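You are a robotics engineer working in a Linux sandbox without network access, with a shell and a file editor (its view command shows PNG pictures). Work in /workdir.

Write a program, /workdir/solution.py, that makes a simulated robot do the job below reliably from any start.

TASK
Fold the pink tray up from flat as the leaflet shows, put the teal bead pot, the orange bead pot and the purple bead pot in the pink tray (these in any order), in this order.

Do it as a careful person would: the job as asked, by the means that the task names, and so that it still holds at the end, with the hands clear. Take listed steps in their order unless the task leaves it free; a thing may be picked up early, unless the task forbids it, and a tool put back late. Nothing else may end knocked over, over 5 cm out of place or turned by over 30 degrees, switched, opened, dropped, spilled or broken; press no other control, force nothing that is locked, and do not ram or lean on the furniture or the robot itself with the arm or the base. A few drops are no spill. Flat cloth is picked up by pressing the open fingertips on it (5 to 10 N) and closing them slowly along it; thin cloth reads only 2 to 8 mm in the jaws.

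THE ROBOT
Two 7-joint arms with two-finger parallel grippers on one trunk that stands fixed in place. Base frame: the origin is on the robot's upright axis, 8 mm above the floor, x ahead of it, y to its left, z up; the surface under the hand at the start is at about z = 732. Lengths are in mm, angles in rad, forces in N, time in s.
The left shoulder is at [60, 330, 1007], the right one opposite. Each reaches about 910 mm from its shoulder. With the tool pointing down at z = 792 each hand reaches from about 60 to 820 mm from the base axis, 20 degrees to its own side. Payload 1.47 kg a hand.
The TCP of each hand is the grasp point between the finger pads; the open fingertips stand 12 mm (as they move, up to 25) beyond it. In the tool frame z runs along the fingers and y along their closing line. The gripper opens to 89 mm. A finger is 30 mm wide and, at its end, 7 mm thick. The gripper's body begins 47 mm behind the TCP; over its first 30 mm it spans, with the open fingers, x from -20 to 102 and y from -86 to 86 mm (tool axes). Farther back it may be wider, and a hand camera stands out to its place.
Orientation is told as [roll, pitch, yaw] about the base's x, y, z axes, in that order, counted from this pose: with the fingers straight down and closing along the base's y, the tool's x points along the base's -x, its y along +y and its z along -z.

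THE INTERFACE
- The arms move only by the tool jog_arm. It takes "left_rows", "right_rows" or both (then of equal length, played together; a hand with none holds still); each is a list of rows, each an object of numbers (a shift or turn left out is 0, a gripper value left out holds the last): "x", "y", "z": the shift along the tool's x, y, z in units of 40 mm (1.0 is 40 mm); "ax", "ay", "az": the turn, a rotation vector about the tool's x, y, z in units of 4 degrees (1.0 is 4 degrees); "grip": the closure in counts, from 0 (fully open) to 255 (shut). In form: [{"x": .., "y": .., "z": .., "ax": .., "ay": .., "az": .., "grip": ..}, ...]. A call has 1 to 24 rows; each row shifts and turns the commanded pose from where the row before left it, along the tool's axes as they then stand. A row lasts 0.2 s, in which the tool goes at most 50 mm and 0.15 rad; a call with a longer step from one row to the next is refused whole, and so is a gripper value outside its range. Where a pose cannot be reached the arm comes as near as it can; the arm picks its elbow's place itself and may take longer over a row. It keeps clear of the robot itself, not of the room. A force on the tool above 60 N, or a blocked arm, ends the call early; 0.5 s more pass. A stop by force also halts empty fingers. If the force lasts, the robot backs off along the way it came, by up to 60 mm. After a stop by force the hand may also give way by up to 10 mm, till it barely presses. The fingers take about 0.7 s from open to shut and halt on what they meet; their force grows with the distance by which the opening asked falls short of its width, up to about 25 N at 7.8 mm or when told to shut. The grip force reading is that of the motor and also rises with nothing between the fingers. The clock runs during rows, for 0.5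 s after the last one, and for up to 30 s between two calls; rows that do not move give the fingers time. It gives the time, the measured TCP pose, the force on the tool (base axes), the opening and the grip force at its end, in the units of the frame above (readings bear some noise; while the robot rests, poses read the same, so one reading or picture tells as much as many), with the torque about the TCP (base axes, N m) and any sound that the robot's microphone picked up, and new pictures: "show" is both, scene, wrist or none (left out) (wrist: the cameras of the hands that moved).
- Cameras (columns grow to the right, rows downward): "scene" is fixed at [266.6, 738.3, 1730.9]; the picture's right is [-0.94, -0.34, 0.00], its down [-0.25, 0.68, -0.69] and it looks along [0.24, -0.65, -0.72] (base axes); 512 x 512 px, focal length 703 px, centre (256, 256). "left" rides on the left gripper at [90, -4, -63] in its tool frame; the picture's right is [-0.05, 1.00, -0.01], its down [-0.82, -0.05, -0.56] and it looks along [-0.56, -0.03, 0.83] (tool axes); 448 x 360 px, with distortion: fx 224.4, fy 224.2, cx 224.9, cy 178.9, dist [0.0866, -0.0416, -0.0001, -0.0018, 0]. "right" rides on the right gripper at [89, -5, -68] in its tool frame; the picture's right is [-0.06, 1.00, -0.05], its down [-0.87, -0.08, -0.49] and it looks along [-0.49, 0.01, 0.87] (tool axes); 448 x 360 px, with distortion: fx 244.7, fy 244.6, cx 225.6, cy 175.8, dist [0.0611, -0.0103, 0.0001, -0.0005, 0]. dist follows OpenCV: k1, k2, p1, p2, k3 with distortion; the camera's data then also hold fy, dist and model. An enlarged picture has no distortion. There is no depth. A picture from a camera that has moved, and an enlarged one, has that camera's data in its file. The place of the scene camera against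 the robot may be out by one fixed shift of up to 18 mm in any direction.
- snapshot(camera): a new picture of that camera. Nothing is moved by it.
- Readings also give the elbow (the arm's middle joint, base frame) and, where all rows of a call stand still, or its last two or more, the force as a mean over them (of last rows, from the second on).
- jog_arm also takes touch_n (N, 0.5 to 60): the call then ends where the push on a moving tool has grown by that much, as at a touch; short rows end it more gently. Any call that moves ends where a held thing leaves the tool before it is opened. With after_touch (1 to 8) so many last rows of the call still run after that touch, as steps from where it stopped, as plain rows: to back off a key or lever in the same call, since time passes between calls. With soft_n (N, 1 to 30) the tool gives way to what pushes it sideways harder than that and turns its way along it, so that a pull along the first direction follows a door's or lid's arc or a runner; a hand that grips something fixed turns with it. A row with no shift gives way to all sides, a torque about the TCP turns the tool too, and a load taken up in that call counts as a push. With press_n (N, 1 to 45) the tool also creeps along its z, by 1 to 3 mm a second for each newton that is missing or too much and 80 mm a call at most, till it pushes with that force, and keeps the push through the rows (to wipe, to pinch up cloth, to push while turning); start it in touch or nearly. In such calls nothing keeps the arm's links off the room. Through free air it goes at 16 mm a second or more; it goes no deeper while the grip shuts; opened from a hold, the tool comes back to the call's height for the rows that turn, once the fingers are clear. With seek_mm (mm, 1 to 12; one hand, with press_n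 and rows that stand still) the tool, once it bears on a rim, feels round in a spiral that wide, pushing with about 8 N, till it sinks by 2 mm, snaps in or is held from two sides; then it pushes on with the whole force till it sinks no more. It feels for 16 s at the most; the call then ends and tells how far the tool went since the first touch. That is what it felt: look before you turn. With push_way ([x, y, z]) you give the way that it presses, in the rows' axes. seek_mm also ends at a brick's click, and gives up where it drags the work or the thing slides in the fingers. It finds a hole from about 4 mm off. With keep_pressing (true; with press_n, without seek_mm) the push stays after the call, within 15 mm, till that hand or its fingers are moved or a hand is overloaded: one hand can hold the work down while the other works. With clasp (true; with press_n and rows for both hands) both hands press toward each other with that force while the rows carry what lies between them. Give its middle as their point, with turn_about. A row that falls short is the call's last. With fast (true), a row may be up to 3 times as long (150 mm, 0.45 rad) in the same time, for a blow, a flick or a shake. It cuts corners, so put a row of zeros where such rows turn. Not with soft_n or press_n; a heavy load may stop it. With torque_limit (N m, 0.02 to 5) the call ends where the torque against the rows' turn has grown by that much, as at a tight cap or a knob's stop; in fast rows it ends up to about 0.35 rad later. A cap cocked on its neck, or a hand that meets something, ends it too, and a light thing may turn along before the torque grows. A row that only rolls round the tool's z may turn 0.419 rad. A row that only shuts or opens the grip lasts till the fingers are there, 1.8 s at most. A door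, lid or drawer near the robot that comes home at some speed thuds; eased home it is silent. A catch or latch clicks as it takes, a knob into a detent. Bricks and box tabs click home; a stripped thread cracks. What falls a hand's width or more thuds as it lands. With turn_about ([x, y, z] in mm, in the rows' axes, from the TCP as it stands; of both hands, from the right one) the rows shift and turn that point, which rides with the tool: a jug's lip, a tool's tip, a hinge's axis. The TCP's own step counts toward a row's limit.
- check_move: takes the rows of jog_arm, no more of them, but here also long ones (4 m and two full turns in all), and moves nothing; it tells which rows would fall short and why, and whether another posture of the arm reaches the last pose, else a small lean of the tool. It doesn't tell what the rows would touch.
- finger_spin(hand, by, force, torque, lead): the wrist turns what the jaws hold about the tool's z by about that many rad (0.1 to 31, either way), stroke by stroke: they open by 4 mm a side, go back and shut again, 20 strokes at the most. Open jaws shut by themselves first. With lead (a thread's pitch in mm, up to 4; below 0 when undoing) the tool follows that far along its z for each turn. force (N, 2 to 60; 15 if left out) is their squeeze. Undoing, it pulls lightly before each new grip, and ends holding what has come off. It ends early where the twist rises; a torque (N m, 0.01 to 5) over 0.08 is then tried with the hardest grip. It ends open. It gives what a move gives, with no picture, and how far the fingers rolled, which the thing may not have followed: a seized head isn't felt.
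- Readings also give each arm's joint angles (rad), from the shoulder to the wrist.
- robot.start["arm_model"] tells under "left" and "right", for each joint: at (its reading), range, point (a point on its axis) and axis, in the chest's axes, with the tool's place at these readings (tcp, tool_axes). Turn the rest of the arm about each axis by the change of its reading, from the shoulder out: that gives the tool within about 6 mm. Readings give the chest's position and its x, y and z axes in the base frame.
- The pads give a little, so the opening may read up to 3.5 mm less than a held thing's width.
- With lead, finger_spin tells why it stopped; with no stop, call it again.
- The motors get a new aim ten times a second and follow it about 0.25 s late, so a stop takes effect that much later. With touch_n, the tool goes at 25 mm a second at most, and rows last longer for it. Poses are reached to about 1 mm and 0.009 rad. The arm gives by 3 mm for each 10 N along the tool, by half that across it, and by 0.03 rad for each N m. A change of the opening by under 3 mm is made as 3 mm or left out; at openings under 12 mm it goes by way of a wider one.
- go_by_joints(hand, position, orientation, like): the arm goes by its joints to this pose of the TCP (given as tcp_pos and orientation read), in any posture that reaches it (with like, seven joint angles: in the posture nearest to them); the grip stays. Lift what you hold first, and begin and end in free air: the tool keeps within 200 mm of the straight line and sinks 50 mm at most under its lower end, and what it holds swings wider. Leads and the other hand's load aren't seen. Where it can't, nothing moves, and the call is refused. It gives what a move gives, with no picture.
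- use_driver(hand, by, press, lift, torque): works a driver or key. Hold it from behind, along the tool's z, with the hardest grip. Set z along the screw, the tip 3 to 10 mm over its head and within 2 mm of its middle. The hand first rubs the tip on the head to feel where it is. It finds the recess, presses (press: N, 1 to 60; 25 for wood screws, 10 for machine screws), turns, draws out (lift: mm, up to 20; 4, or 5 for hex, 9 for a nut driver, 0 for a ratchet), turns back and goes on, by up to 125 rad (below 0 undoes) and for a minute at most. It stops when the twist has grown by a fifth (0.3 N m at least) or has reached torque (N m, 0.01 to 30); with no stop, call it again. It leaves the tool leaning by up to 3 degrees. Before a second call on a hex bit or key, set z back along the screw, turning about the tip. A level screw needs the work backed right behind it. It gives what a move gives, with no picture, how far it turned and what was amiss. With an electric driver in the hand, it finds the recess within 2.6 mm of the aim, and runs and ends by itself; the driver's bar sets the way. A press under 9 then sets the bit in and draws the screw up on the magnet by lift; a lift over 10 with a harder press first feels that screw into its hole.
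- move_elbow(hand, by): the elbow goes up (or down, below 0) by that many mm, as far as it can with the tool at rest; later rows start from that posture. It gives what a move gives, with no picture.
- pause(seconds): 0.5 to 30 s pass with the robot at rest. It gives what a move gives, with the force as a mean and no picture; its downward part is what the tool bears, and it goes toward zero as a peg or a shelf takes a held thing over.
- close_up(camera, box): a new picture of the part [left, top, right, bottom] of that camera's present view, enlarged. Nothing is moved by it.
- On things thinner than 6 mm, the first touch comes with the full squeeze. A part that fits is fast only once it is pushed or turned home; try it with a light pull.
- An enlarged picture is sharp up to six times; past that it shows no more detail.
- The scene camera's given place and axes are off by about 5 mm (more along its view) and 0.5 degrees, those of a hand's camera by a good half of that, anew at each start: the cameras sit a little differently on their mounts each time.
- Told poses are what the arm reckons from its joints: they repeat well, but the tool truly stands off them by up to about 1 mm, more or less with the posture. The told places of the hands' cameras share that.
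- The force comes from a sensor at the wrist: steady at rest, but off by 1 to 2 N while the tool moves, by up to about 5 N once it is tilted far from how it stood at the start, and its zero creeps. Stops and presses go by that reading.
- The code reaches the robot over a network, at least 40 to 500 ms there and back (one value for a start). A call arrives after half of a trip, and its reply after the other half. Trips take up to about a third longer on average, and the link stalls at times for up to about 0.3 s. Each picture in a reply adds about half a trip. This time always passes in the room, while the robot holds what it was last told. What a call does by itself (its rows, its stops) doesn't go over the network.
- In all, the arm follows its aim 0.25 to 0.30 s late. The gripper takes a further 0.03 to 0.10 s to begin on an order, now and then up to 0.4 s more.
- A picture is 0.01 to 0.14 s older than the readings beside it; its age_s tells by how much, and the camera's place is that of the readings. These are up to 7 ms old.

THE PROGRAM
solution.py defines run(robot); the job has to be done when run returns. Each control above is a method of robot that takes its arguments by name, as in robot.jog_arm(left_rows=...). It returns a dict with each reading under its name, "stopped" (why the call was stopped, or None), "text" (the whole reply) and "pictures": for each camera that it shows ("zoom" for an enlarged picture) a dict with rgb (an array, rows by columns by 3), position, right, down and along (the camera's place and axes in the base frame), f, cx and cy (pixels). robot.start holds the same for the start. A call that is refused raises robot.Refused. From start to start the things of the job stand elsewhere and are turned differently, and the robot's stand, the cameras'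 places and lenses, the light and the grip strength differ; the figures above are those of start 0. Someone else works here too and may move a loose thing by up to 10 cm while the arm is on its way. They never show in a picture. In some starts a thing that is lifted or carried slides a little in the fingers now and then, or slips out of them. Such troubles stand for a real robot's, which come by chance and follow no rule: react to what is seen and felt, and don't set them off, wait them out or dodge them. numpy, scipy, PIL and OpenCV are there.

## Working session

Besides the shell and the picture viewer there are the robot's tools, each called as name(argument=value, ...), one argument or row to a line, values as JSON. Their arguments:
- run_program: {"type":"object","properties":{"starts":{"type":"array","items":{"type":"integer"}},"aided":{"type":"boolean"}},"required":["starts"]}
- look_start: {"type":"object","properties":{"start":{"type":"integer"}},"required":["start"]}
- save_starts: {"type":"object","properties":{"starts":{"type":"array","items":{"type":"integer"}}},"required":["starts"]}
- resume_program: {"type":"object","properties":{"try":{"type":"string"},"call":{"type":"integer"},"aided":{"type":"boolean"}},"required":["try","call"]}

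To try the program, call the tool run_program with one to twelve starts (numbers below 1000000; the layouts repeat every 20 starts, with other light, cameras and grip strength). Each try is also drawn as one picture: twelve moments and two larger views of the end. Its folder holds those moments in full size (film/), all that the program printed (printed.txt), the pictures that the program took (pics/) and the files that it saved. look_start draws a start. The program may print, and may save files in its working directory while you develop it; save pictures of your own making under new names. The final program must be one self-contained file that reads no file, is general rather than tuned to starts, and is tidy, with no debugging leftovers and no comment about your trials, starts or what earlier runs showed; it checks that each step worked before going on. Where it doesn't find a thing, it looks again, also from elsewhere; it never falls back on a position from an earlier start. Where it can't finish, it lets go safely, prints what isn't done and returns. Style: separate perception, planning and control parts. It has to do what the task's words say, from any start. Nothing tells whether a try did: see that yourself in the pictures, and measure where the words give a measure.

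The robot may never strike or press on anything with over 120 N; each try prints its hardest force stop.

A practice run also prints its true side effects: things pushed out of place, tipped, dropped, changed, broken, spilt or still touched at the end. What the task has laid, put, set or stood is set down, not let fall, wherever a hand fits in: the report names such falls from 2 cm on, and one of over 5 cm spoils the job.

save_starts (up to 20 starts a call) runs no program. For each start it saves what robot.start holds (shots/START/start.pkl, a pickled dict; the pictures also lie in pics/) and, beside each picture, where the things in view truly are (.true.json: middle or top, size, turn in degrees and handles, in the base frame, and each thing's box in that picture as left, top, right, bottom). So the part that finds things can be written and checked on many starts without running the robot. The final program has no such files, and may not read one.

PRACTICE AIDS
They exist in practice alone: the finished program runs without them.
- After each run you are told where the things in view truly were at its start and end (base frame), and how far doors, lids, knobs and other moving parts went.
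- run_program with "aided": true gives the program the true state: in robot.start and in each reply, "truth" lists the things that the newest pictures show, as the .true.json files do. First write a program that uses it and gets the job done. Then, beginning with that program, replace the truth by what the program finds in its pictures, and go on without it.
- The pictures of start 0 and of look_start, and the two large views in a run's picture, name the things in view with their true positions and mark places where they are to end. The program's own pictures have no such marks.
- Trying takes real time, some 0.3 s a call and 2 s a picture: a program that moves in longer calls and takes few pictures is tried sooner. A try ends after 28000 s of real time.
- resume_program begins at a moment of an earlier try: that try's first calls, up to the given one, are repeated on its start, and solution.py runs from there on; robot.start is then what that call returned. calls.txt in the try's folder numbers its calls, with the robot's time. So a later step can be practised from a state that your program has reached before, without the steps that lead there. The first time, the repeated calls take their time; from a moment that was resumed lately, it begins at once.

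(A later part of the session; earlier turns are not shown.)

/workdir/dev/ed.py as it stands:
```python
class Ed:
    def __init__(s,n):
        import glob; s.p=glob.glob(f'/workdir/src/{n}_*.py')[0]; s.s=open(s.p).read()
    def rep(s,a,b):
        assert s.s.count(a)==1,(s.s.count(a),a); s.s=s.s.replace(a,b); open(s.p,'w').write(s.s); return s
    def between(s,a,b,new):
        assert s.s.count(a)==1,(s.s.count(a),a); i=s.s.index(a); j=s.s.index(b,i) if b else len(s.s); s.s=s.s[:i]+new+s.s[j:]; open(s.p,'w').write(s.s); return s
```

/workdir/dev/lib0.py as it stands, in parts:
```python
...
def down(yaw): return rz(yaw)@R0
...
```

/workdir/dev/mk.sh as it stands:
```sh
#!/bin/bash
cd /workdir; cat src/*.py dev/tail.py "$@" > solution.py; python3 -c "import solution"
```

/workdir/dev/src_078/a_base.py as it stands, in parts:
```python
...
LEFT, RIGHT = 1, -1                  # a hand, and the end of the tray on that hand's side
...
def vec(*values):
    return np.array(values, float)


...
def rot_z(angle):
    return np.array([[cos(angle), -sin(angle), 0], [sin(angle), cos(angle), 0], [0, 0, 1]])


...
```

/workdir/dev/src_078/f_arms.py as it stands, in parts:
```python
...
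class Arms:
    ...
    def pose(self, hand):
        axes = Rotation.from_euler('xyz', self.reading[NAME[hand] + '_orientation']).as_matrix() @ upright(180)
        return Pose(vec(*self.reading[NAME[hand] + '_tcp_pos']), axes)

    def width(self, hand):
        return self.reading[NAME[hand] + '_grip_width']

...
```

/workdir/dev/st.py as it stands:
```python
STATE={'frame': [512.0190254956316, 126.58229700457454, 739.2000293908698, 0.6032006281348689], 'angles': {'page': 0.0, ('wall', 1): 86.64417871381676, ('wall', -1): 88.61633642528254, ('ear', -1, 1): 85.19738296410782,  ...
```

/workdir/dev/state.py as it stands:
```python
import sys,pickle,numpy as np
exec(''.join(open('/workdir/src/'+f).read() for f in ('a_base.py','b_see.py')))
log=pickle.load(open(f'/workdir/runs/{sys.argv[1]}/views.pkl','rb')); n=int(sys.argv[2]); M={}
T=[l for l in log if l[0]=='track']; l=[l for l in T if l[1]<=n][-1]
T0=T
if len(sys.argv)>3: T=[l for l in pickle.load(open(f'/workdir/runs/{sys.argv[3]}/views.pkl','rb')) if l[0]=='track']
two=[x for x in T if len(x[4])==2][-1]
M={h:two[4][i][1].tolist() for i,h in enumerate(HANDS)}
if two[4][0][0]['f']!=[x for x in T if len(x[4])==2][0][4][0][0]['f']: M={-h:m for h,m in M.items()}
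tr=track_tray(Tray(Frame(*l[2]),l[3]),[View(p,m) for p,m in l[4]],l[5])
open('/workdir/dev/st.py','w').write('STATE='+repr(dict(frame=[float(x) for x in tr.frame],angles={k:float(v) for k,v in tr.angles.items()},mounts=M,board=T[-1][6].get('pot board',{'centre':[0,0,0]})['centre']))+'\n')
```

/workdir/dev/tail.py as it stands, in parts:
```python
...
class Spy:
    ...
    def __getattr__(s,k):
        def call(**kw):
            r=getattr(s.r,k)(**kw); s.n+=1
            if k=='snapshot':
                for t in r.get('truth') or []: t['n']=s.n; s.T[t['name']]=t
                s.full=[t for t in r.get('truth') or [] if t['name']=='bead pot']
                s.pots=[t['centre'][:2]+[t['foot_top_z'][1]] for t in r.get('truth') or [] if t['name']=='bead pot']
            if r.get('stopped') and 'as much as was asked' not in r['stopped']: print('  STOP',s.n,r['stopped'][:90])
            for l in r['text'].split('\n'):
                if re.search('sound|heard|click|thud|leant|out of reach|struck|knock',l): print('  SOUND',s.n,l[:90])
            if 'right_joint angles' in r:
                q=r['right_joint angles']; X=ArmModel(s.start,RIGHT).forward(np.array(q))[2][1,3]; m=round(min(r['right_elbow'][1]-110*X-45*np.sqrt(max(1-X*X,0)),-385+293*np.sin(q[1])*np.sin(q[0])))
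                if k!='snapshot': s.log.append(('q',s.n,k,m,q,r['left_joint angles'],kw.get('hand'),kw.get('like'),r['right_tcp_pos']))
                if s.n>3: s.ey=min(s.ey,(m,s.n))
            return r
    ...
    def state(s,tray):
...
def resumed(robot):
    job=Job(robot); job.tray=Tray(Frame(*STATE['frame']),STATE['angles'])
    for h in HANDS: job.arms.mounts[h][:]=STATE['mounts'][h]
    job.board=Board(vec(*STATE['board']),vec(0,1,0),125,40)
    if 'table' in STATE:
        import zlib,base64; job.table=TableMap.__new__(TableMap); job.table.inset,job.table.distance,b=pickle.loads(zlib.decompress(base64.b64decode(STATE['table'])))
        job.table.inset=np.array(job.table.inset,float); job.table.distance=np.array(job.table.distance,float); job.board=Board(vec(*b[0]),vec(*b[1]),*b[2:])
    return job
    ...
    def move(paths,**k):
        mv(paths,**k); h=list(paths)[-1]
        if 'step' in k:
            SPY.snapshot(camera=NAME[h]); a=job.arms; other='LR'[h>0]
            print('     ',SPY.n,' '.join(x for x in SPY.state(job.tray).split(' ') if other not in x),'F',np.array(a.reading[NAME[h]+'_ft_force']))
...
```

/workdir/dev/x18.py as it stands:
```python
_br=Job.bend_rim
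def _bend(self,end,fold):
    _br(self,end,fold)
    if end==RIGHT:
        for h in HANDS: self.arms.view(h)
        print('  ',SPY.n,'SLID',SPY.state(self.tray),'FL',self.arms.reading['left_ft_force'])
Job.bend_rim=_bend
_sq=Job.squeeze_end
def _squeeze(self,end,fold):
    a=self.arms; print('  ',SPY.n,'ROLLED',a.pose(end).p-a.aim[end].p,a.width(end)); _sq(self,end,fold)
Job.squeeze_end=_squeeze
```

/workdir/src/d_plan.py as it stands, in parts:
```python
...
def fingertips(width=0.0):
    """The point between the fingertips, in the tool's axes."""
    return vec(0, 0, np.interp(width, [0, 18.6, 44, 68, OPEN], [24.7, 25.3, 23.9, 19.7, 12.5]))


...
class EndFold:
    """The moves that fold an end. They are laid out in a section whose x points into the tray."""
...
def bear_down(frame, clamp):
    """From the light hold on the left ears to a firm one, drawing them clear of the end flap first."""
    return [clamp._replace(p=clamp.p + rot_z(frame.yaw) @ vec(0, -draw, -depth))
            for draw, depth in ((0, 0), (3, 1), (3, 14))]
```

run_program(
  starts=[636,701,703,711,716],
  aided=true,
)

```text
start 636: the program ran to its end; ended at 676 s after 402 calls; force stops 0; side effects: none; picture: runs/090_start636/film.png
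truly, at the start (base frame, mm): pink tray middle [614.0, 21.0, 741.0], turned -115.0 degrees; bead pot middle [545.0, -324.0, 769.0], turned -20.0 degrees; pink tray inside top [618.0, 19.0, 742.0], turned -115.0 degrees; bead pot middle [523.0, -244.0, 770.0], turned 79.0 degrees; bead pot middle [531.0, -166.0, 771.0], turned -35.0 degrees; pink tray front wall middle [540.0, 55.0, 741.0], turned to 0.0 degrees (shut 90.0, open 0.0); pink tray left front ear middle [591.0, 162.0, 741.0], turned to 0.0 degrees (shut 90.0, open 0.0); pink tray right front ear middle [492.0, -54.0, 741.0], turned to 0.0 degrees (shut 90.0, open 0.0); pot board middle [536.0, -242.0, 747.0], turned 4.0 degrees; pink tray left outer wall middle [664.0, 129.0, 741.0], turned to -0.0 degrees (shut 90.0, open 0.0); pink tray right inner wall middle [543.0, -133.0, 741.0], turned to 0.0 degrees (shut 90.0, open 0.0); pink tray left wall top middle [674.0, 152.0, 741.0], turned to 0.0 degrees (shut 90.0, open 0.0); pink tray right wall top middle [554.0, -110.0, 741.0], turned to -0.0 degrees (shut 90.0, open 0.0); pink tray right outer wall middle [564.0, -87.0, 741.0], turned to -0.0 degrees (shut 90.0, open 0.0); pink tray left inner wall middle [685.0, 174.0, 741.0], turned to 0.0 degrees (shut 90.0, open 0.0); pink tray back wall middle [688.0, -13.0, 741.0], turned to -0.0 degrees (shut 90.0, open 0.0)
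truly, at the end (base frame, mm): pink tray middle [519.0, 117.0, 741.0], turned -90.0 degrees; bead pot middle [518.0, 62.0, 759.0], turned -17.0 degrees; pink tray inside top [523.0, 117.0, 742.0], turned -90.0 degrees; bead pot middle [517.0, 117.0, 759.0], turned 82.0 degrees; bead pot middle [518.0, 172.0, 759.0], turned -33.0 degrees; pink tray right wall top middle [520.0, 23.0, 787.0], turned to 88.8 degrees (shut 90.0, open 0.0); pink tray left wall top middle [519.0, 211.0, 787.0], turned to 88.5 degrees (shut 90.0, open 0.0); pink tray right outer wall middle [520.0, 21.0, 764.0], turned to 89.4 degrees (shut 90.0, open 0.0); pink tray right inner wall middle [520.0, 25.0, 765.0], turned to 91.8 degrees (shut 90.0, open 0.0); pink tray left outer wall middle [519.0, 213.0, 764.0], turned to 89.4 degrees (shut 90.0, open 0.0); pink tray left inner wall middle [519.0, 208.0, 765.0], turned to 90.6 degrees (shut 90.0, open 0.0); pink tray right front ear middle [486.0, 23.0, 763.0], turned to 89.5 degrees (shut 90.0, open 0.0); pink tray right back ear middle [553.0, 23.0, 763.0], turned to 89.5 degrees (shut 90.0, open 0.0); pink tray left front ear middle [486.0, 210.0, 763.0], turned to 89.5 degrees (shut 90.0, open 0.0); pink tray left back ear middle [553.0, 210.0, 763.0], turned to 89.5 degrees (shut 90.0, open 0.0); pink tray front wall middle [461.0, 117.0, 764.0], turned to 89.3 degrees (shut 90.0, open 0.0)
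truly, parts that move: pink tray front wall turns from 90 (shut) to 0 (open) degrees: 0 at the start, 0 to 136 on the way, 89.3 at the end; pink tray left front ear turns from 90 (shut) to 0 (open) degrees: 0 at the start, -0.1 to 117.7 on the way, 89.5 at the end; pink tray right front ear turns from 90 (shut) to 0 (open) degrees: 0 at the start, -0.1 to 120.9 on the way, 89.5 at the end; pink tray left outer wall turns from 90 (shut) to 0 (open) degrees: -0 at the start, -0 to 90.5 on the way, 89.4 at the end; pink tray right inner wall turns from 90 (shut) to 0 (open) degrees: 0 at the start, 0 to 106.5 on the way, 91.8 at the end; pink tray left wall top turns from 90 (shut) to 0 (open) degrees: 0 at the start, 0 to 100.1 on the way, 88.5 at the end; pink tray right wall top turns from 90 (shut) to 0 (open) degrees: -0 at the start, -0 to 100.8 on the way, 88.8 at the end; pink tray right outer wall turns from 90 (shut) to 0 (open) degrees: -0 at the start, -0 to 90.6 on the way, 89.4 at the end

start 701: the program ran to its end; ended at 745 s after 424 calls; force stops 0; side effects: none; picture: runs/090_start701/film.png
truly, at the start (base frame, mm): pink tray middle [429.0, 90.0, 742.0], turned -109.0 degrees; bead pot middle [452.0, -106.0, 771.0], turned 94.0 degrees; pink tray inside top [433.0, 89.0, 743.0], turned -109.0 degrees; bead pot middle [434.0, -187.0, 771.0], turned 171.0 degrees; bead pot middle [454.0, -258.0, 770.0], turned -139.0 degrees; pot board middle [448.0, -185.0, 748.0], turned -177.0 degrees; pink tray left outer wall middle [469.0, 202.0, 742.0], turned to -0.0 degrees (shut 90.0, open 0.0); pink tray left front ear middle [393.0, 229.0, 742.0], turned to -0.0 degrees (shut 90.0, open 0.0); pink tray left wall top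 middle [477.0, 226.0, 742.0], turned to 0.0 degrees (shut 90.0, open 0.0); pink tray front wall middle [352.0, 117.0, 742.0], turned to -0.0 degrees (shut 90.0, open 0.0); pink tray left inner wall middle [485.0, 249.0, 742.0], turned to 0.0 degrees (shut 90.0, open 0.0); wire jig plate middle [654.0, -205.0, 749.0], turned -38.0 degrees; pink tray left back ear middle [544.0, 175.0, 742.0], turned to 0.0 degrees (shut 90.0, open 0.0); gift tray leaflet middle [671.0, 170.0, 874.0], turned -95.0 degrees; pink tray back wall middle [506.0, 63.0, 742.0], turned to -0.0 degrees (shut 90.0, open 0.0); pink tray right back ear middle [465.0, -49.0, 742.0], turned to -0.0 degrees (shut 90.0, open 0.0)
truly, at the end (base frame, mm): pink tray middle [383.0, 171.0, 742.0], turned -91.0 degrees; bead pot middle [386.0, 226.0, 759.0], turned 92.0 degrees; pink tray inside top [387.0, 170.0, 743.0], turned -91.0 degrees; bead pot middle [383.0, 172.0, 759.0], turned 170.0 degrees; bead pot middle [382.0, 117.0, 759.0], turned -140.0 degrees; pink tray left wall top middle [385.0, 264.0, 788.0], turned to 89.3 degrees (shut 90.0, open 0.0); pink tray right wall top middle [382.0, 77.0, 788.0], turned to 87.3 degrees (shut 90.0, open 0.0); pink tray left outer wall middle [385.0, 267.0, 765.0], turned to 89.4 degrees (shut 90.0, open 0.0); pink tray right outer wall middle [382.0, 75.0, 765.0], turned to 89.4 degrees (shut 90.0, open 0.0); pink tray left inner wall middle [385.0, 261.0, 766.0], turned to 89.8 degrees (shut 90.0, open 0.0); pink tray right inner wall middle [382.0, 79.0, 766.0], turned to 93.2 degrees (shut 90.0, open 0.0); pink tray left front ear middle [351.0, 265.0, 764.0], turned to 89.5 degrees (shut 90.0, open 0.0); pink tray left back ear middle [418.0,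 264.0, 764.0], turned to 89.5 degrees (shut 90.0, open 0.0); pink tray right back ear middle [415.0, 76.0, 764.0], turned to 89.5 degrees (shut 90.0, open 0.0); pink tray right front ear middle [348.0, 77.0, 764.0], turned to 89.5 degrees (shut 90.0, open 0.0); pink tray front wall middle [324.0, 172.0, 765.0], turned to 89.2 degrees (shut 90.0, open 0.0)
truly, parts that move: pink tray left outer wall turns from 90 (shut) to 0 (open) degrees: -0 at the start, -0 to 90.6 on the way, 89.4 at the end; pink tray left front ear turns from 90 (shut) to 0 (open) degrees: -0 at the start, -0.1 to 118.9 on the way, 89.5 at the end; pink tray left wall top turns from 90 (shut) to 0 (open) degrees: 0 at the start, 0 to 102.1 on the way, 89.3 at the end; pink tray front wall turns from 90 (shut) to 0 (open) degrees: -0 at the start, -0 to 135.7 on the way, 89.2 at the end; pink tray left inner wall turns from 90 (shut) to 0 (open) degrees: 0 at the start, 0 to 105.5 on the way, 89.8 at the end; pink tray left back ear turns from 90 (shut) to 0 (open) degrees: 0 at the start, -0.3 to 117.1 on the way, 89.5 at the end; pink tray back wall turns from 90 (shut) to 0 (open) degrees: -0 at the start, -0 to 136.1 on the way, 89.2 at the end; pink tray right back ear turns from 90 (shut) to 0 (open) degrees: -0 at the start, -0.3 to 121.4 on the way, 89.5 at the end

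start 703: the program ran to its end; ended at 758 s after 365 calls; force stops 0; side effects: none; picture: runs/090_start703/film.png
truly, at the start (base frame, mm): pink tray middle [485.0, 144.0, 744.0], turned -62.0 degrees; bead pot middle [470.0, -168.0, 774.0], turned 100.0 degrees; pink tray inside top [489.0, 146.0, 745.0], turned -62.0 degrees; bead pot middle [539.0, -216.0, 774.0], turned -63.0 degrees; bead pot middle [612.0, -247.0, 774.0], turned -69.0 degrees; pink tray front wall middle [413.0, 105.0, 744.0], turned to -0.0 degrees (shut 90.0, open 0.0); pink tray back wall middle [557.0, 182.0, 744.0], turned to -0.0 degrees (shut 90.0, open 0.0); pink tray left outer wall middle [429.0, 249.0, 744.0], turned to 0.0 degrees (shut 90.0, open 0.0); pink tray left wall top middle [418.0, 271.0, 744.0], turned to -0.0 degrees (shut 90.0, open 0.0); pink tray left front ear middle [359.0, 211.0, 744.0], turned to -0.0 degrees (shut 90.0, open 0.0); pink tray left back ear middle [500.0, 286.0, 744.0], turned to 0.0 degrees (shut 90.0, open 0.0); pot board middle [535.0, -203.0, 749.0], turned -125.0 degrees; pink tray right outer wall middle [541.0, 39.0, 744.0], turned to 0.0 degrees (shut 90.0, open 0.0); pink tray left inner wall middle [406.0, 293.0, 744.0], turned to -0.0 degrees (shut 90.0, open 0.0); pink tray right front ear middle [471.0, 1.0, 744.0], turned to -0.0 degrees (shut 90.0, open 0.0); pink tray right back ear middle [612.0, 76.0, 744.0], turned to 0.0 degrees (shut 90.0, open 0.0)
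truly, at the end (base frame, mm): pink tray middle [463.0, 144.0, 744.0], turned -86.0 degrees; bead pot middle [457.0, 198.0, 764.0], turned 105.0 degrees; pink tray inside top [467.0, 145.0, 745.0], turned -86.0 degrees; bead pot middle [463.0, 144.0, 764.0], turned -88.0 degrees; bead pot middle [467.0, 91.0, 764.0], turned -64.0 degrees; pink tray right wall top middle [470.0, 51.0, 790.0], turned to 89.1 degrees (shut 90.0, open 0.0); pink tray left wall top middle [456.0, 238.0, 790.0], turned to 88.5 degrees (shut 90.0, open 0.0); pink tray right outer wall middle [471.0, 49.0, 768.0], turned to 89.4 degrees (shut 90.0, open 0.0); pink tray right inner wall middle [470.0, 53.0, 768.0], turned to 91.4 degrees (shut 90.0, open 0.0); pink tray left outer wall middle [456.0, 240.0, 768.0], turned to 89.4 degrees (shut 90.0, open 0.0); pink tray left inner wall middle [456.0, 235.0, 768.0], turned to 90.6 degrees (shut 90.0, open 0.0); pink tray right back ear middle [504.0, 54.0, 766.0], turned to 89.5 degrees (shut 90.0, open 0.0); pink tray right front ear middle [437.0, 49.0, 766.0], turned to 89.5 degrees (shut 90.0, open 0.0); pink tray left front ear middle [423.0, 235.0, 766.0], turned to 89.5 degrees (shut 90.0, open 0.0); pink tray left back ear middle [489.0, 240.0, 766.0], turned to 89.5 degrees (shut 90.0, open 0.0); pink tray front wall middle [405.0, 140.0, 768.0], turned to 89.8 degrees (shut 90.0, open 0.0)
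truly, parts that move: pink tray front wall turns from 90 (shut) to 0 (open) degrees: -0 at the start, -0 to 135.8 on the way, 89.8 at the end; pink tray back wall turns from 90 (shut) to 0 (open) degrees: -0 at the start, -0 to 136.2 on the way, 89.4 at the end; pink tray left outer wall turns from 90 (shut) to 0 (open) degrees: 0 at the start, 0 to 90.6 on the way, 89.4 at the end; pink tray left wall top turns from 90 (shut) to 0 (open) degrees: -0 at the start, -0 to 98 on the way, 88.5 at the end; pink tray left front ear turns from 90 (shut) to 0 (open) degrees: -0 at the start, -0.3 to 118.6 on the way, 89.5 at the end; pink tray left back ear turns from 90 (shut) to 0 (open) degrees: 0 at the start, -0.4 to 116 on the way, 89.5 at the end; pink tray right outer wall turns from 90 (shut) to 0 (open) degrees: 0 at the start, 0 to 90.5 on the way, 89.4 at the end; pink tray left inner wall turns from 90 (shut) to 0 (open) degrees: -0 at the start, -0 to 96.2 on the way, 90.6 at the end

start 711: the program ran to its end; ended at 605 s after 364 calls; force stops 0; side effects: none; picture: runs/090_start711/film.png
truly, at the start (base frame, mm): pink tray middle [445.0, 198.0, 733.0], turned -85.0 degrees; bead pot middle [393.0, -86.0, 763.0], turned -40.0 degrees; pink tray inside top [449.0, 198.0, 734.0], turned -85.0 degrees; bead pot middle [446.0, -138.0, 763.0], turned 85.0 degrees; bead pot middle [517.0, -174.0, 763.0], turned 85.0 degrees; bottle of distilled water middle [572.0, -363.0, 827.0], turned 2.0 degrees; wire jig plate middle [730.0, -187.0, 740.0], turned -131.0 degrees; pink tray left outer wall middle [435.0, 317.0, 733.0], turned to 0.0 degrees (shut 90.0, open 0.0); pot board middle [453.0, -138.0, 738.0], turned -127.0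 degrees; pink tray left wall top middle [432.0, 342.0, 733.0], turned to -0.0 degrees (shut 90.0, open 0.0); pink tray left back ear middle [514.0, 323.0, 733.0], turned to 0.0 degrees (shut 90.0, open 0.0); pink tray left inner wall middle [430.0, 367.0, 733.0], turned to -0.0 degrees (shut 90.0, open 0.0); pink tray left front ear middle [355.0, 309.0, 733.0], turned to -0.0 degrees (shut 90.0, open 0.0); pink tray back wall middle [526.0, 205.0, 733.0], turned to -0.0 degrees (shut 90.0, open 0.0); pink tray front wall middle [364.0, 191.0, 733.0], turned to -0.0 degrees (shut 90.0, open 0.0); gift tray leaflet middle [719.0, 204.0, 864.0], turned -82.0 degrees
truly, at the end (base frame, mm): pink tray middle [437.0, 182.0, 733.0], turned -86.0 degrees; bead pot middle [434.0, 236.0, 752.0], turned -51.0 degrees; pink tray inside top [441.0, 182.0, 734.0], turned -86.0 degrees; bead pot middle [438.0, 182.0, 752.0], turned 74.0 degrees; bead pot middle [442.0, 128.0, 752.0], turned 88.0 degrees; pink tray right wall top middle [443.0, 88.0, 779.0], turned to 89.2 degrees (shut 90.0, open 0.0); pink tray left wall top middle [431.0, 275.0, 779.0], turned to 88.9 degrees (shut 90.0, open 0.0); pink tray right outer wall middle [444.0, 86.0, 756.0], turned to 89.4 degrees (shut 90.0, open 0.0); pink tray right inner wall middle [443.0, 91.0, 756.0], turned to 91.4 degrees (shut 90.0, open 0.0); pink tray left outer wall middle [431.0, 278.0, 756.0], turned to 89.4 degrees (shut 90.0, open 0.0); pink tray left inner wall middle [432.0, 273.0, 756.0], turned to 90.2 degrees (shut 90.0, open 0.0); pink tray right back ear middle [477.0, 90.0, 755.0], turned to 89.5 degrees (shut 90.0, open 0.0); pink tray right front ear middle [410.0, 86.0, 754.0], turned to 89.5 degrees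 (shut 90.0, open 0.0); pink tray left back ear middle [465.0, 277.0, 755.0], turned to 89.5 degrees (shut 90.0, open 0.0); pink tray left front ear middle [398.0, 273.0, 754.0], turned to 89.5 degrees (shut 90.0, open 0.0); pink tray front wall middle [379.0, 178.0, 756.0], turned to 89.7 degrees (shut 90.0, open 0.0)
truly, parts that move: pink tray left outer wall turns from 90 (shut) to 0 (open) degrees: 0 at the start, 0 to 90.5 on the way, 89.4 at the end; pink tray left wall top turns from 90 (shut) to 0 (open) degrees: -0 at the start, -0 to 96.9 on the way, 88.9 at the end; pink tray left back ear turns from 90 (shut) to 0 (open) degrees: 0 at the start, -0.2 to 120.3 on the way, 89.5 at the end; pink tray left inner wall turns from 90 (shut) to 0 (open) degrees: -0 at the start, -0 to 104.2 on the way, 90.2 at the end; pink tray left front ear turns from 90 (shut) to 0 (open) degrees: -0 at the start, -0.3 to 119.7 on the way, 89.5 at the end; pink tray back wall turns from 90 (shut) to 0 (open) degrees: -0 at the start, -0 to 136.7 on the way, 89.3 at the end; pink tray front wall turns from 90 (shut) to 0 (open) degrees: -0 at the start, -0 to 136 on the way, 89.7 at the end; pink tray right outer wall turns from 90 (shut) to 0 (open) degrees: 0 at the start, 0 to 90.6 on the way, 89.4 at the end

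start 716: the program ran to its end; ended at 861 s after 428 calls; force stops 0; side effects: none; picture: runs/090_start716/film.png
truly, at the start (base frame, mm): pink tray middle [614.0, 21.0, 741.0], turned -115.0 degrees; bead pot middle [545.0, -324.0, 769.0], turned -20.0 degrees; pink tray inside top [617.0, 19.0, 742.0], turned -115.0 degrees; bead pot middle [523.0, -244.0, 770.0], turned 79.0 degrees; bead pot middle [531.0, -166.0, 771.0], turned -35.0 degrees; pot board middle [536.0, -242.0, 747.0], turned 4.0 degrees; pink tray front wall middle [540.0, 55.0, 741.0], turned to 0.0 degrees (shut 90.0, open 0.0); pink tray right inner wall middle [543.0, -133.0, 741.0], turned to 0.1 degrees (shut 90.0, open 0.0); pink tray right front ear middle [492.0, -54.0, 741.0], turned to 0.0 degrees (shut 90.0, open 0.0); pink tray left front ear middle [591.0, 162.0, 741.0], turned to 0.0 degrees (shut 90.0, open 0.0); pink tray right wall top middle [554.0, -110.0, 741.0], turned to -0.1 degrees (shut 90.0, open 0.0); pink tray right outer wall middle [564.0, -87.0, 741.0], turned to -0.0 degrees (shut 90.0, open 0.0); pink tray right back ear middle [637.0, -121.0, 741.0], turned to 0.0 degrees (shut 90.0, open 0.0); pink tray left outer wall middle [664.0, 129.0, 741.0], turned to -0.0 degrees (shut 90.0, open 0.0); bottle of distilled water middle [754.0, -441.0, 836.0], turned 56.0 degrees; pink tray left wall top middle [674.0, 152.0, 741.0], turned to 0.0 degrees (shut 90.0, open 0.0)
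truly, at the end (base frame, mm): pink tray middle [501.0, 120.0, 741.0], turned -91.0 degrees; bead pot middle [499.0, 66.0, 759.0], turned -19.0 degrees; pink tray inside top [505.0, 120.0, 742.0], turned -91.0 degrees; bead pot middle [499.0, 119.0, 759.0], turned 80.0 degrees; bead pot middle [501.0, 173.0, 759.0], turned -34.0 degrees; pink tray left wall top middle [503.0, 214.0, 787.0], turned to 88.5 degrees (shut 90.0, open 0.0); pink tray right wall top middle [500.0, 26.0, 787.0], turned to 89.1 degrees (shut 90.0, open 0.0); pink tray left outer wall middle [503.0, 216.0, 764.0], turned to 89.4 degrees (shut 90.0, open 0.0); pink tray right outer wall middle [500.0, 24.0, 764.0], turned to 89.5 degrees (shut 90.0, open 0.0); pink tray left inner wall middle [503.0, 211.0, 765.0], turned to 90.6 degrees (shut 90.0, open 0.0); pink tray right inner wall middle [500.0, 29.0, 765.0], turned to 91.5 degrees (shut 90.0, open 0.0); pink tray left front ear middle [470.0, 214.0, 762.0], turned to 89.5 degrees (shut 90.0, open 0.0); pink tray left back ear middle [536.0, 213.0, 762.0], turned to 89.5 degrees (shut 90.0, open 0.0); pink tray right front ear middle [467.0, 27.0, 762.0], turned to 89.5 degrees (shut 90.0, open 0.0); pink tray right back ear middle [533.0, 26.0, 762.0], turned to 89.5 degrees (shut 90.0, open 0.0); pink tray front wall middle [443.0, 121.0, 764.0], turned to 90.7 degrees (shut 90.0, open 0.0)
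truly, parts that move: pink tray front wall turns from 90 (shut) to 0 (open) degrees: 0 at the start, 0 to 135.9 on the way, 90.7 at the end; pink tray right inner wall turns from 90 (shut) to 0 (open) degrees: 0.1 at the start, 0 to 106 on the way, 91.5 at the end; pink tray right front ear turns from 90 (shut) to 0 (open) degrees: 0 at the start, -0.1 to 121.5 on the way, 89.5 at the end; pink tray left front ear turns from 90 (shut) to 0 (open) degrees: 0 at the start, -0.3 to 120.3 on the way, 89.5 at the end; pink tray right wall top turns from 90 (shut) to 0 (open) degrees: -0.1 at the start, -0.1 to 101.3 on the way, 89.1 at the end; pink tray right outer wall turns from 90 (shut) to 0 (open) degrees: -0 at the start, -0 to 90.5 on the way, 89.5 at the end; pink tray right back ear turns from 90 (shut) to 0 (open) degrees: 0 at the start, -0.2 to 118.7 on the way, 89.5 at the end; pink tray left outer wall turns from 90 (shut) to 0 (open) degrees: -0 at the start, -0 to 90.6 on the way, 89.4 at the end
```

```bash
cd /workdir && for d in runs/090_*; do echo "== $d"; grep -A1 "close_end" $d/printed.txt | grep see | sed 's/.*\] 0.9/ /; s/.*\] 1.0/ /' | cut -c1-150; grep "SLID\|ROLLED\|FAILED\|Stopped\|The tray is\|stand_pot" $d/printed.txt | cut -c1-150; done
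```

```text
== runs/090_start636
 9 oR37 | err[0.3 0.5 0.4] efL84 efR79 enL81 enR82 oL35 oR36 wf84 wn86
 9 oL29 | err[-1.6  0.4 -0.3] efL78 efR90 enL78 enR90 iR92 oL29 oR90 tR89 wf86 wn86
   273 SLID err[-0.7 -0.5  0.4] efL84 efR90 enL82 enR90 iR4 oL29 oR89 tR79 wf88 wn85 FL [-0.2, 0.2, 3.7]
   274 ROLLED [0.1 2.1 3.9] 16.3
   304 ROLLED [ 1.1 -1.8  4.6] 15.6
The tray is folded and the three pots are in it.
== runs/090_start701
 9 oR24 | err[-0.2 -2.1 -0. ] efL87 efR76 enL82 enR76 oL34 wf87 wn87
 0 oL28 | err[ 0.1 -0.3 -0. ] efL77 efR90 enL77 enR90 iR93 oR90 tR87 wf85 wn86
   296 SLID err[ 4.8 -2.1 -3. ] efL83 efR90 enL77 enR90 iR4 oL29 oR90 tR63 wf84 FL [0.6, -0.9, 4.6]
   297 ROLLED [0.5 3.5 5.1] 15.6
   326 ROLLED [ 1.1 -1.8  3.8] 16.8
The tray is folded and the three pots are in it.
== runs/090_start703
 9 oR38 | err[-1.2 -2.   0. ] efL83 efR82 enL83 enR83 oL33 wf87 wn88
 9 oL32 | err[-0.  -0.7  0.7] efL85 efR90 enL86 enR90 iR92 oR90 tR89 wf89 wn90
   238 SLID err[-0.2 -2.  -1. ] efL86 efR90 enL89 enR90 iR4 oL32 oR90 tR68 wf88 FL [-0.2, 1.2, 4.8]
   239 ROLLED [0.5 3.9 6.4] 15.6
   267 ROLLED [ 0.5 -0.9  3.6] 15.6
The tray is folded and the three pots are in it.
== runs/090_start711
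 9 oR38 | err[ 0.7 -1.6  0.3] efL82 efR82 enL82 enR82 oL35 wf87 wn87
 9 oL26 | err[ 0.5 -0.4 -0.3] efL83 efR90 enL84 enR90 iR92 oR90 tR89 wf89 wn90
   237 SLID err[ 0.7 -1.6 -0.7] efL87 efR90 enL87 enR90 iR4 oL34 oR90 tR76 wf86 FL [0.7, -0.3, 5.7]
   238 ROLLED [0.3 2.6 3.7] 16.0
   266 ROLLED [ 1.7 -1.   4. ] 15.6
The tray is folded and the three pots are in it.
== runs/090_start716
 9 oR37 | err[-0.4 -1.7 -0.2] efL84 efR80 enL83 enR81 oL38 wf85 wn86
 7 oL37 | err[-1.4 -1.6 -0.6] efR90 enL88 enR90 iR92 oL37 oR90 tR89 wf91 wn91
   301 SLID err[-1.4 -1.7 -0.2] efL88 efR90 enL88 enR90 iR3 oL37 oR89 tR67 wf90 FL [-0.9, 0.2, 5.9]
   302 ROLLED [0.  2.9 6.1] 15.2
   330 ROLLED [ 1.6 -0.   5.3] 15.5
The tray is folded and the three pots are in it.
```

```bash
cd /workdir && grep "close_end -1" -A2 runs/090_start701/printed.txt | cut -c1-60; sed -n 284,297p runs/090_start701/calls.txt; python3 dev/state.py 090_start701 289; cat dev/st.py
```

```text
283 close_end -1
   285 see [386.8 169.9  -1. ] 0.99 oR24 | err[-0.2 -2.1 -0.
  STOP 292 stopped in row 8 (left hand): the held thing left
284 494.8 s jog_arm
285 495.0 s snapshot
286 496.1 s jog_arm
287 499.6 s go_by_joints
288 501.2 s jog_arm
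289 506.7 s jog_arm
290 510.2 s jog_arm
291 513.4 s jog_arm
292 515.8 s jog_arm
293 516.8 s jog_arm
294 519.1 s jog_arm
295 519.3 s snapshot
296 519.6 s snapshot
297 524.9 s jog_arm
STATE={'frame': [386.7835664815484, 169.90871018378834, 741.5000262453359, -1.009743010377702], 'angles': {'page': 0.0, ('wall', 1): 88.20140281931529, ('wall', -1): 88.51529548565182, ('ear', -1, 1): 84.59592410431618, ('ear', 1, 1): 85.55680243049238, ('ear', -1, -1): 81.85447066087869, ('ear', 1, -1): 86.51165843489818, ('outer', -1): 23.744028635863312, ('outer', 1): 39.687432876952556, ('roll', -1): 0.0}, 'mounts': {-1: [-0.1820029957231597, -1.7698099665210074, 2.7741288776187365, -0.16393687115866054, 0.05186016125921947, -0.02472856039358126], 1: [0.7719265042620891, -1.8382070616259354, -2.185985711795154, -0.3269136925706416, -0.016401406766381254, -0.06715362435425694]}, 'board': [448.0, -183.0, 747.0]}
```

```bash
cd /workdir && cat > dev/x17.py <<'P'
def main(robot):
    job=resumed(robot); a=job.arms; end=RIGHT
    def pk(tag):
        SPY.snapshot(camera='left')
        print('  ',SPY.n,tag,' '.join(x for x in SPY.state(job.tray).split(' ') if 'R' not in x),'FL',np.array(a.reading['left_ft_force']),'p',a.pose(LEFT).p-light.p,'w',a.width(LEFT))
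    light=a.aim[LEFT]._replace(width=81); F=job.tray.frame
    def P(draw,depth,w): return light._replace(p=light.p+rot_z(F.yaw)@vec(0,-draw,-depth+fingertips(w)[2]-fingertips(81)[2]),width=w)
    pk('start')
    for path in ([P(3,1,81),P(3,7,74),P(3,14,74)],[P(3,1,81),P(3,7,74),P(3,14,74)],[P(3,1,81),P(3,7,81),P(3,14,81)]):
        for p in path: a.move({LEFT:[p]},step=2); pk('press')
        for p in path[1::-1]+[light]: a.move({LEFT:[p]},step=3); pk('  rel')
P
sed -i "s/r\['stopped'\]\[:90\]/r['stopped'][:200]/" dev/tail.py; dev/mk.sh dev/st.py dev/x17.py
```

```text
(no output)
```

resume_program(
  try="090_start701",
  call=289,
  aided=true,
)

```text
start 701: the program ran to its end; ended at 540 s after 37 calls; force stops 0; side effects: gift tray left front ear is still touched; gift tray left back ear is still touched; gift tray right inner is still touched; picture: runs/091_start701/film.png
truly, at the start (base frame, mm): pink tray middle [429.0, 90.0, 742.0], turned -109.0 degrees; bead pot middle [452.0, -106.0, 771.0], turned 94.0 degrees; pink tray inside top [433.0, 89.0, 743.0], turned -109.0 degrees; bead pot middle [434.0, -187.0, 771.0], turned 171.0 degrees; bead pot middle [454.0, -258.0, 770.0], turned -139.0 degrees; pot board middle [448.0, -185.0, 748.0], turned -177.0 degrees; pink tray left outer wall middle [469.0, 202.0, 742.0], turned to -0.0 degrees (shut 90.0, open 0.0); pink tray left front ear middle [393.0, 229.0, 742.0], turned to -0.0 degrees (shut 90.0, open 0.0); pink tray left wall top middle [477.0, 226.0, 742.0], turned to 0.0 degrees (shut 90.0, open 0.0); pink tray front wall middle [352.0, 117.0, 742.0], turned to -0.0 degrees (shut 90.0, open 0.0); pink tray left inner wall middle [485.0, 249.0, 742.0],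 turned to 0.0 degrees (shut 90.0, open 0.0); wire jig plate middle [654.0, -205.0, 749.0], turned -38.0 degrees; pink tray left back ear middle [544.0, 175.0, 742.0], turned to 0.0 degrees (shut 90.0, open 0.0); gift tray leaflet middle [671.0, 170.0, 874.0], turned -95.0 degrees; pink tray back wall middle [506.0, 63.0, 742.0], turned to -0.0 degrees (shut 90.0, open 0.0); pink tray right back ear middle [465.0, -49.0, 742.0], turned to -0.0 degrees (shut 90.0, open 0.0)
truly, at the end (base frame, mm): pink tray middle [381.0, 173.0, 742.0], turned -88.0 degrees; pink tray inside top [385.0, 173.0, 743.0], turned -88.0 degrees; pink tray right inner wall middle [384.0, 81.0, 815.0], turned to 3.4 degrees (shut 90.0, open 0.0); pink tray right wall top middle [384.0, 78.0, 791.0], turned to 4.2 degrees (shut 90.0, open 0.0); pink tray left back ear middle [415.0, 268.0, 768.0], turned to 89.1 degrees (shut 90.0, open 0.0); pink tray left outer wall middle [377.0, 289.0, 753.0], turned to 29.2 degrees (shut 90.0, open 0.0); pink tray left wall top middle [376.0, 311.0, 766.0], turned to 1.2 degrees (shut 90.0, open 0.0); pink tray left front ear middle [338.0, 270.0, 769.0], turned to 78.8 degrees (shut 90.0, open 0.0); pink tray right outer wall middle [384.0, 77.0, 765.0], turned to 90.3 degrees (shut 90.0, open 0.0); pink tray left inner wall middle [376.0, 332.0, 779.0], turned to 1.3 degrees (shut 90.0, open 0.0); pink tray right back ear middle [422.0, 81.0, 768.0], turned to 89.9 degrees (shut 90.0, open 0.0); pink tray right front ear middle [345.0, 78.0, 769.0], turned to 90.0 degrees (shut 90.0, open 0.0); pink tray back wall middle [444.0, 175.0, 765.0], turned to 78.6 degrees (shut 90.0, open 0.0); pink tray front wall middle [317.0, 171.0, 765.0], turned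 to 76.4 degrees (shut 90.0, open 0.0); pot board middle [448.0, -183.0, 747.0], turned -178.0 degrees; gift tray leaflet middle [671.0, 170.0, 874.0], turned -95.0 degrees
truly, parts that move: pink tray left outer wall turns from 90 (shut) to 0 (open) degrees: -0 at the start, -0 to 39 on the way, 29.2 at the end; pink tray left front ear turns from 90 (shut) to 0 (open) degrees: -0 at the start, -0.1 to 118.9 on the way, 78.8 at the end; pink tray left wall top turns from 90 (shut) to 0 (open) degrees: 0 at the start, 0 to 7.6 on the way, 1.2 at the end; pink tray front wall turns from 90 (shut) to 0 (open) degrees: -0 at the start, -0 to 135.7 on the way, 76.4 at the end; pink tray left inner wall turns from 90 (shut) to 0 (open) degrees: 0 at the start, 0 to 6.9 on the way, 1.3 at the end; pink tray left back ear turns from 90 (shut) to 0 (open) degrees: 0 at the start, -0.3 to 117.1 on the way, 89.1 at the end; pink tray back wall turns from 90 (shut) to 0 (open) degrees: -0 at the start, -0 to 136.1 on the way, 78.6 at the end; pink tray right back ear turns from 90 (shut) to 0 (open) degrees: -0 at the start, -0.3 to 121.4 on the way, 89.9 at the end
```

```bash
cd /workdir && grep -v "^ *$" runs/091_start701/printed.txt | cut -c1-220
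```

```text
   1 start err[-0.2 -3.1 -0. ] efL88 enL82 oL33 wf88 FL [-0.2  0.5  6.4] p [0. 0. 0.] w 81.6
   3 press err[-0.2 -3.1 -0. ] efL94 enL87 oL33 wf91 FL [0.3 1.6 6.1] p [-0.3 -2.5 -1.3] w 82.0
   5 press err[-0.2 -2.1 -0. ] efL95 enL88 oL32 wf92 FL [-1.1  3.2 15.2] p [ 1.3 -3.2 -0.1] w 76.0
   7 press err[-0.2 -2.1 -0. ] efL95 enL88 oL32 wf92 FL [-4.8  4.1 27.6] p [ 1.8 -3.2 -2. ] w 79.6
   9   rel err[-0.2 -2.1 -0. ] efL95 enL88 oL32 wf92 FL [-1.2  1.7 15.7] p [ 1.9 -3.2 -0.2] w 76.0
   11   rel err[-0.2 -3.1 -0. ] efL95 enL89 oL32 wf92 FL [0.2 0.1 5.7] p [-0.2 -3.  -1.5] w 80.8
   13   rel err[-0.2 -3.1 -0. ] efL89 enL84 oL32 wf90 FL [ 0.2 -1.4  4.9] p [-0.9 -0.4 -0.2] w 80.4
   15 press err[-0.2 -3.1 -0. ] efL94 enL88 oL32 wf91 FL [0.3 1.3 5.5] p [-0.5 -2.3 -1.1] w 80.8
   17 press err[-0.2 -3.1 -0. ] efL95 enL89 oL32 wf92 FL [-0.4  2.2 14.3] p [ 1.5 -3.3 -1.2] w 76.0
   19 press err[-0.2 -3.1 -0. ] efL95 enL89 oL32 wf92 FL [-2.8  1.3 23.3] p [ 2.3 -3.5 -3.3] w 79.6
   21   rel err[ 5.8 -3.1 -3. ] efL94 enL83 oL29 wf92 FL [0.9 1.1 4.4] p [-0.8 -2.8 -5.6] w 74.8
   23   rel err[ 5.8 -3.1 -3. ] efL95 enL82 oL29 wf81 FL [0.3 0.5 4.1] p [-0.8 -3.  -2.5] w 82.8
   25   rel err[ 5.8 -3.1 -3. ] efL89 enL79 oL29 wf79 FL [ 0.5 -0.7  3.9] p [-0.9 -0.7 -1.1] w 82.4
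   27 press err[ 5.8 -3.1 -3. ] efL94 enL82 oL29 wf79 FL [0.9 1.1 5. ] p [-0.3 -3.1 -1.4] w 82.8
   29 press err[ 5.8 -3.1 -3. ] efL94 enL83 oL29 wf88 FL [ 1.  -1.1  5.1] p [-0.2 -3.  -7.2] w 82.8
   31 press err[ 5.8 -3.1 -3. ] efL94 enL83 oL26 wf92 FL [1.9 0.9 8. ] p [  0.8  -3.5 -12.5] w 83.6
   33   rel err[ 5.8 -3.1 -3. ] efL94 enL82 oL29 wf88 FL [0.7 0.1 4.3] p [-0.2 -2.9 -7.4] w 82.8
   35   rel err[ 5.8 -3.1 -3. ] efL94 enL82 oL29 wf82 FL [0.6 0.3 3.9] p [-0.6 -3.  -2.4] w 82.0
   37   rel err[ 5.8 -3.1 -3. ] efL89 enL79 oL29 wf79 FL [ 0.8 -0.7  4.1] p [-0.2 -1.  -1.4] w 81.6
ELBOW (-333, 4)
```

```bash
cd /workdir && python3 - <<'P'
import sys; sys.path.insert(0,'dev')
from ed import Ed
d=Ed('d')
d.between("def bear_down(frame, clamp):",None,'''def bear_down(frame, clamp):
    """From the light hold on the left ears to a firm one, though not so hard that the fingers splay.

    The ears are drawn in first, or they would press the end flap down.
    """
    return [clamp._replace(p=clamp.p + rot_z(frame.yaw) @ vec(0, -draw, -depth))
            for draw, depth in ((0, 0), (3, 1), (3, 8.5))]

''')
P
cat >> dev/x18.py <<'P'
_pr=EndFold.push_rim
def _push(self):
    if self.end==RIGHT: print('   FIRM',SPY.last['left_ft_force'],SPY.last['left_grip_width'])
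    return _pr(self)
EndFold.push_rim=_push
P
sed -i "s/r=getattr(s.r,k)(\*\*kw); s.n+=1/r=getattr(s.r,k)(**kw); s.n+=1; s.last=r/" dev/tail.py; dev/mk.sh dev/x18.py
```

```text
(no output)
```

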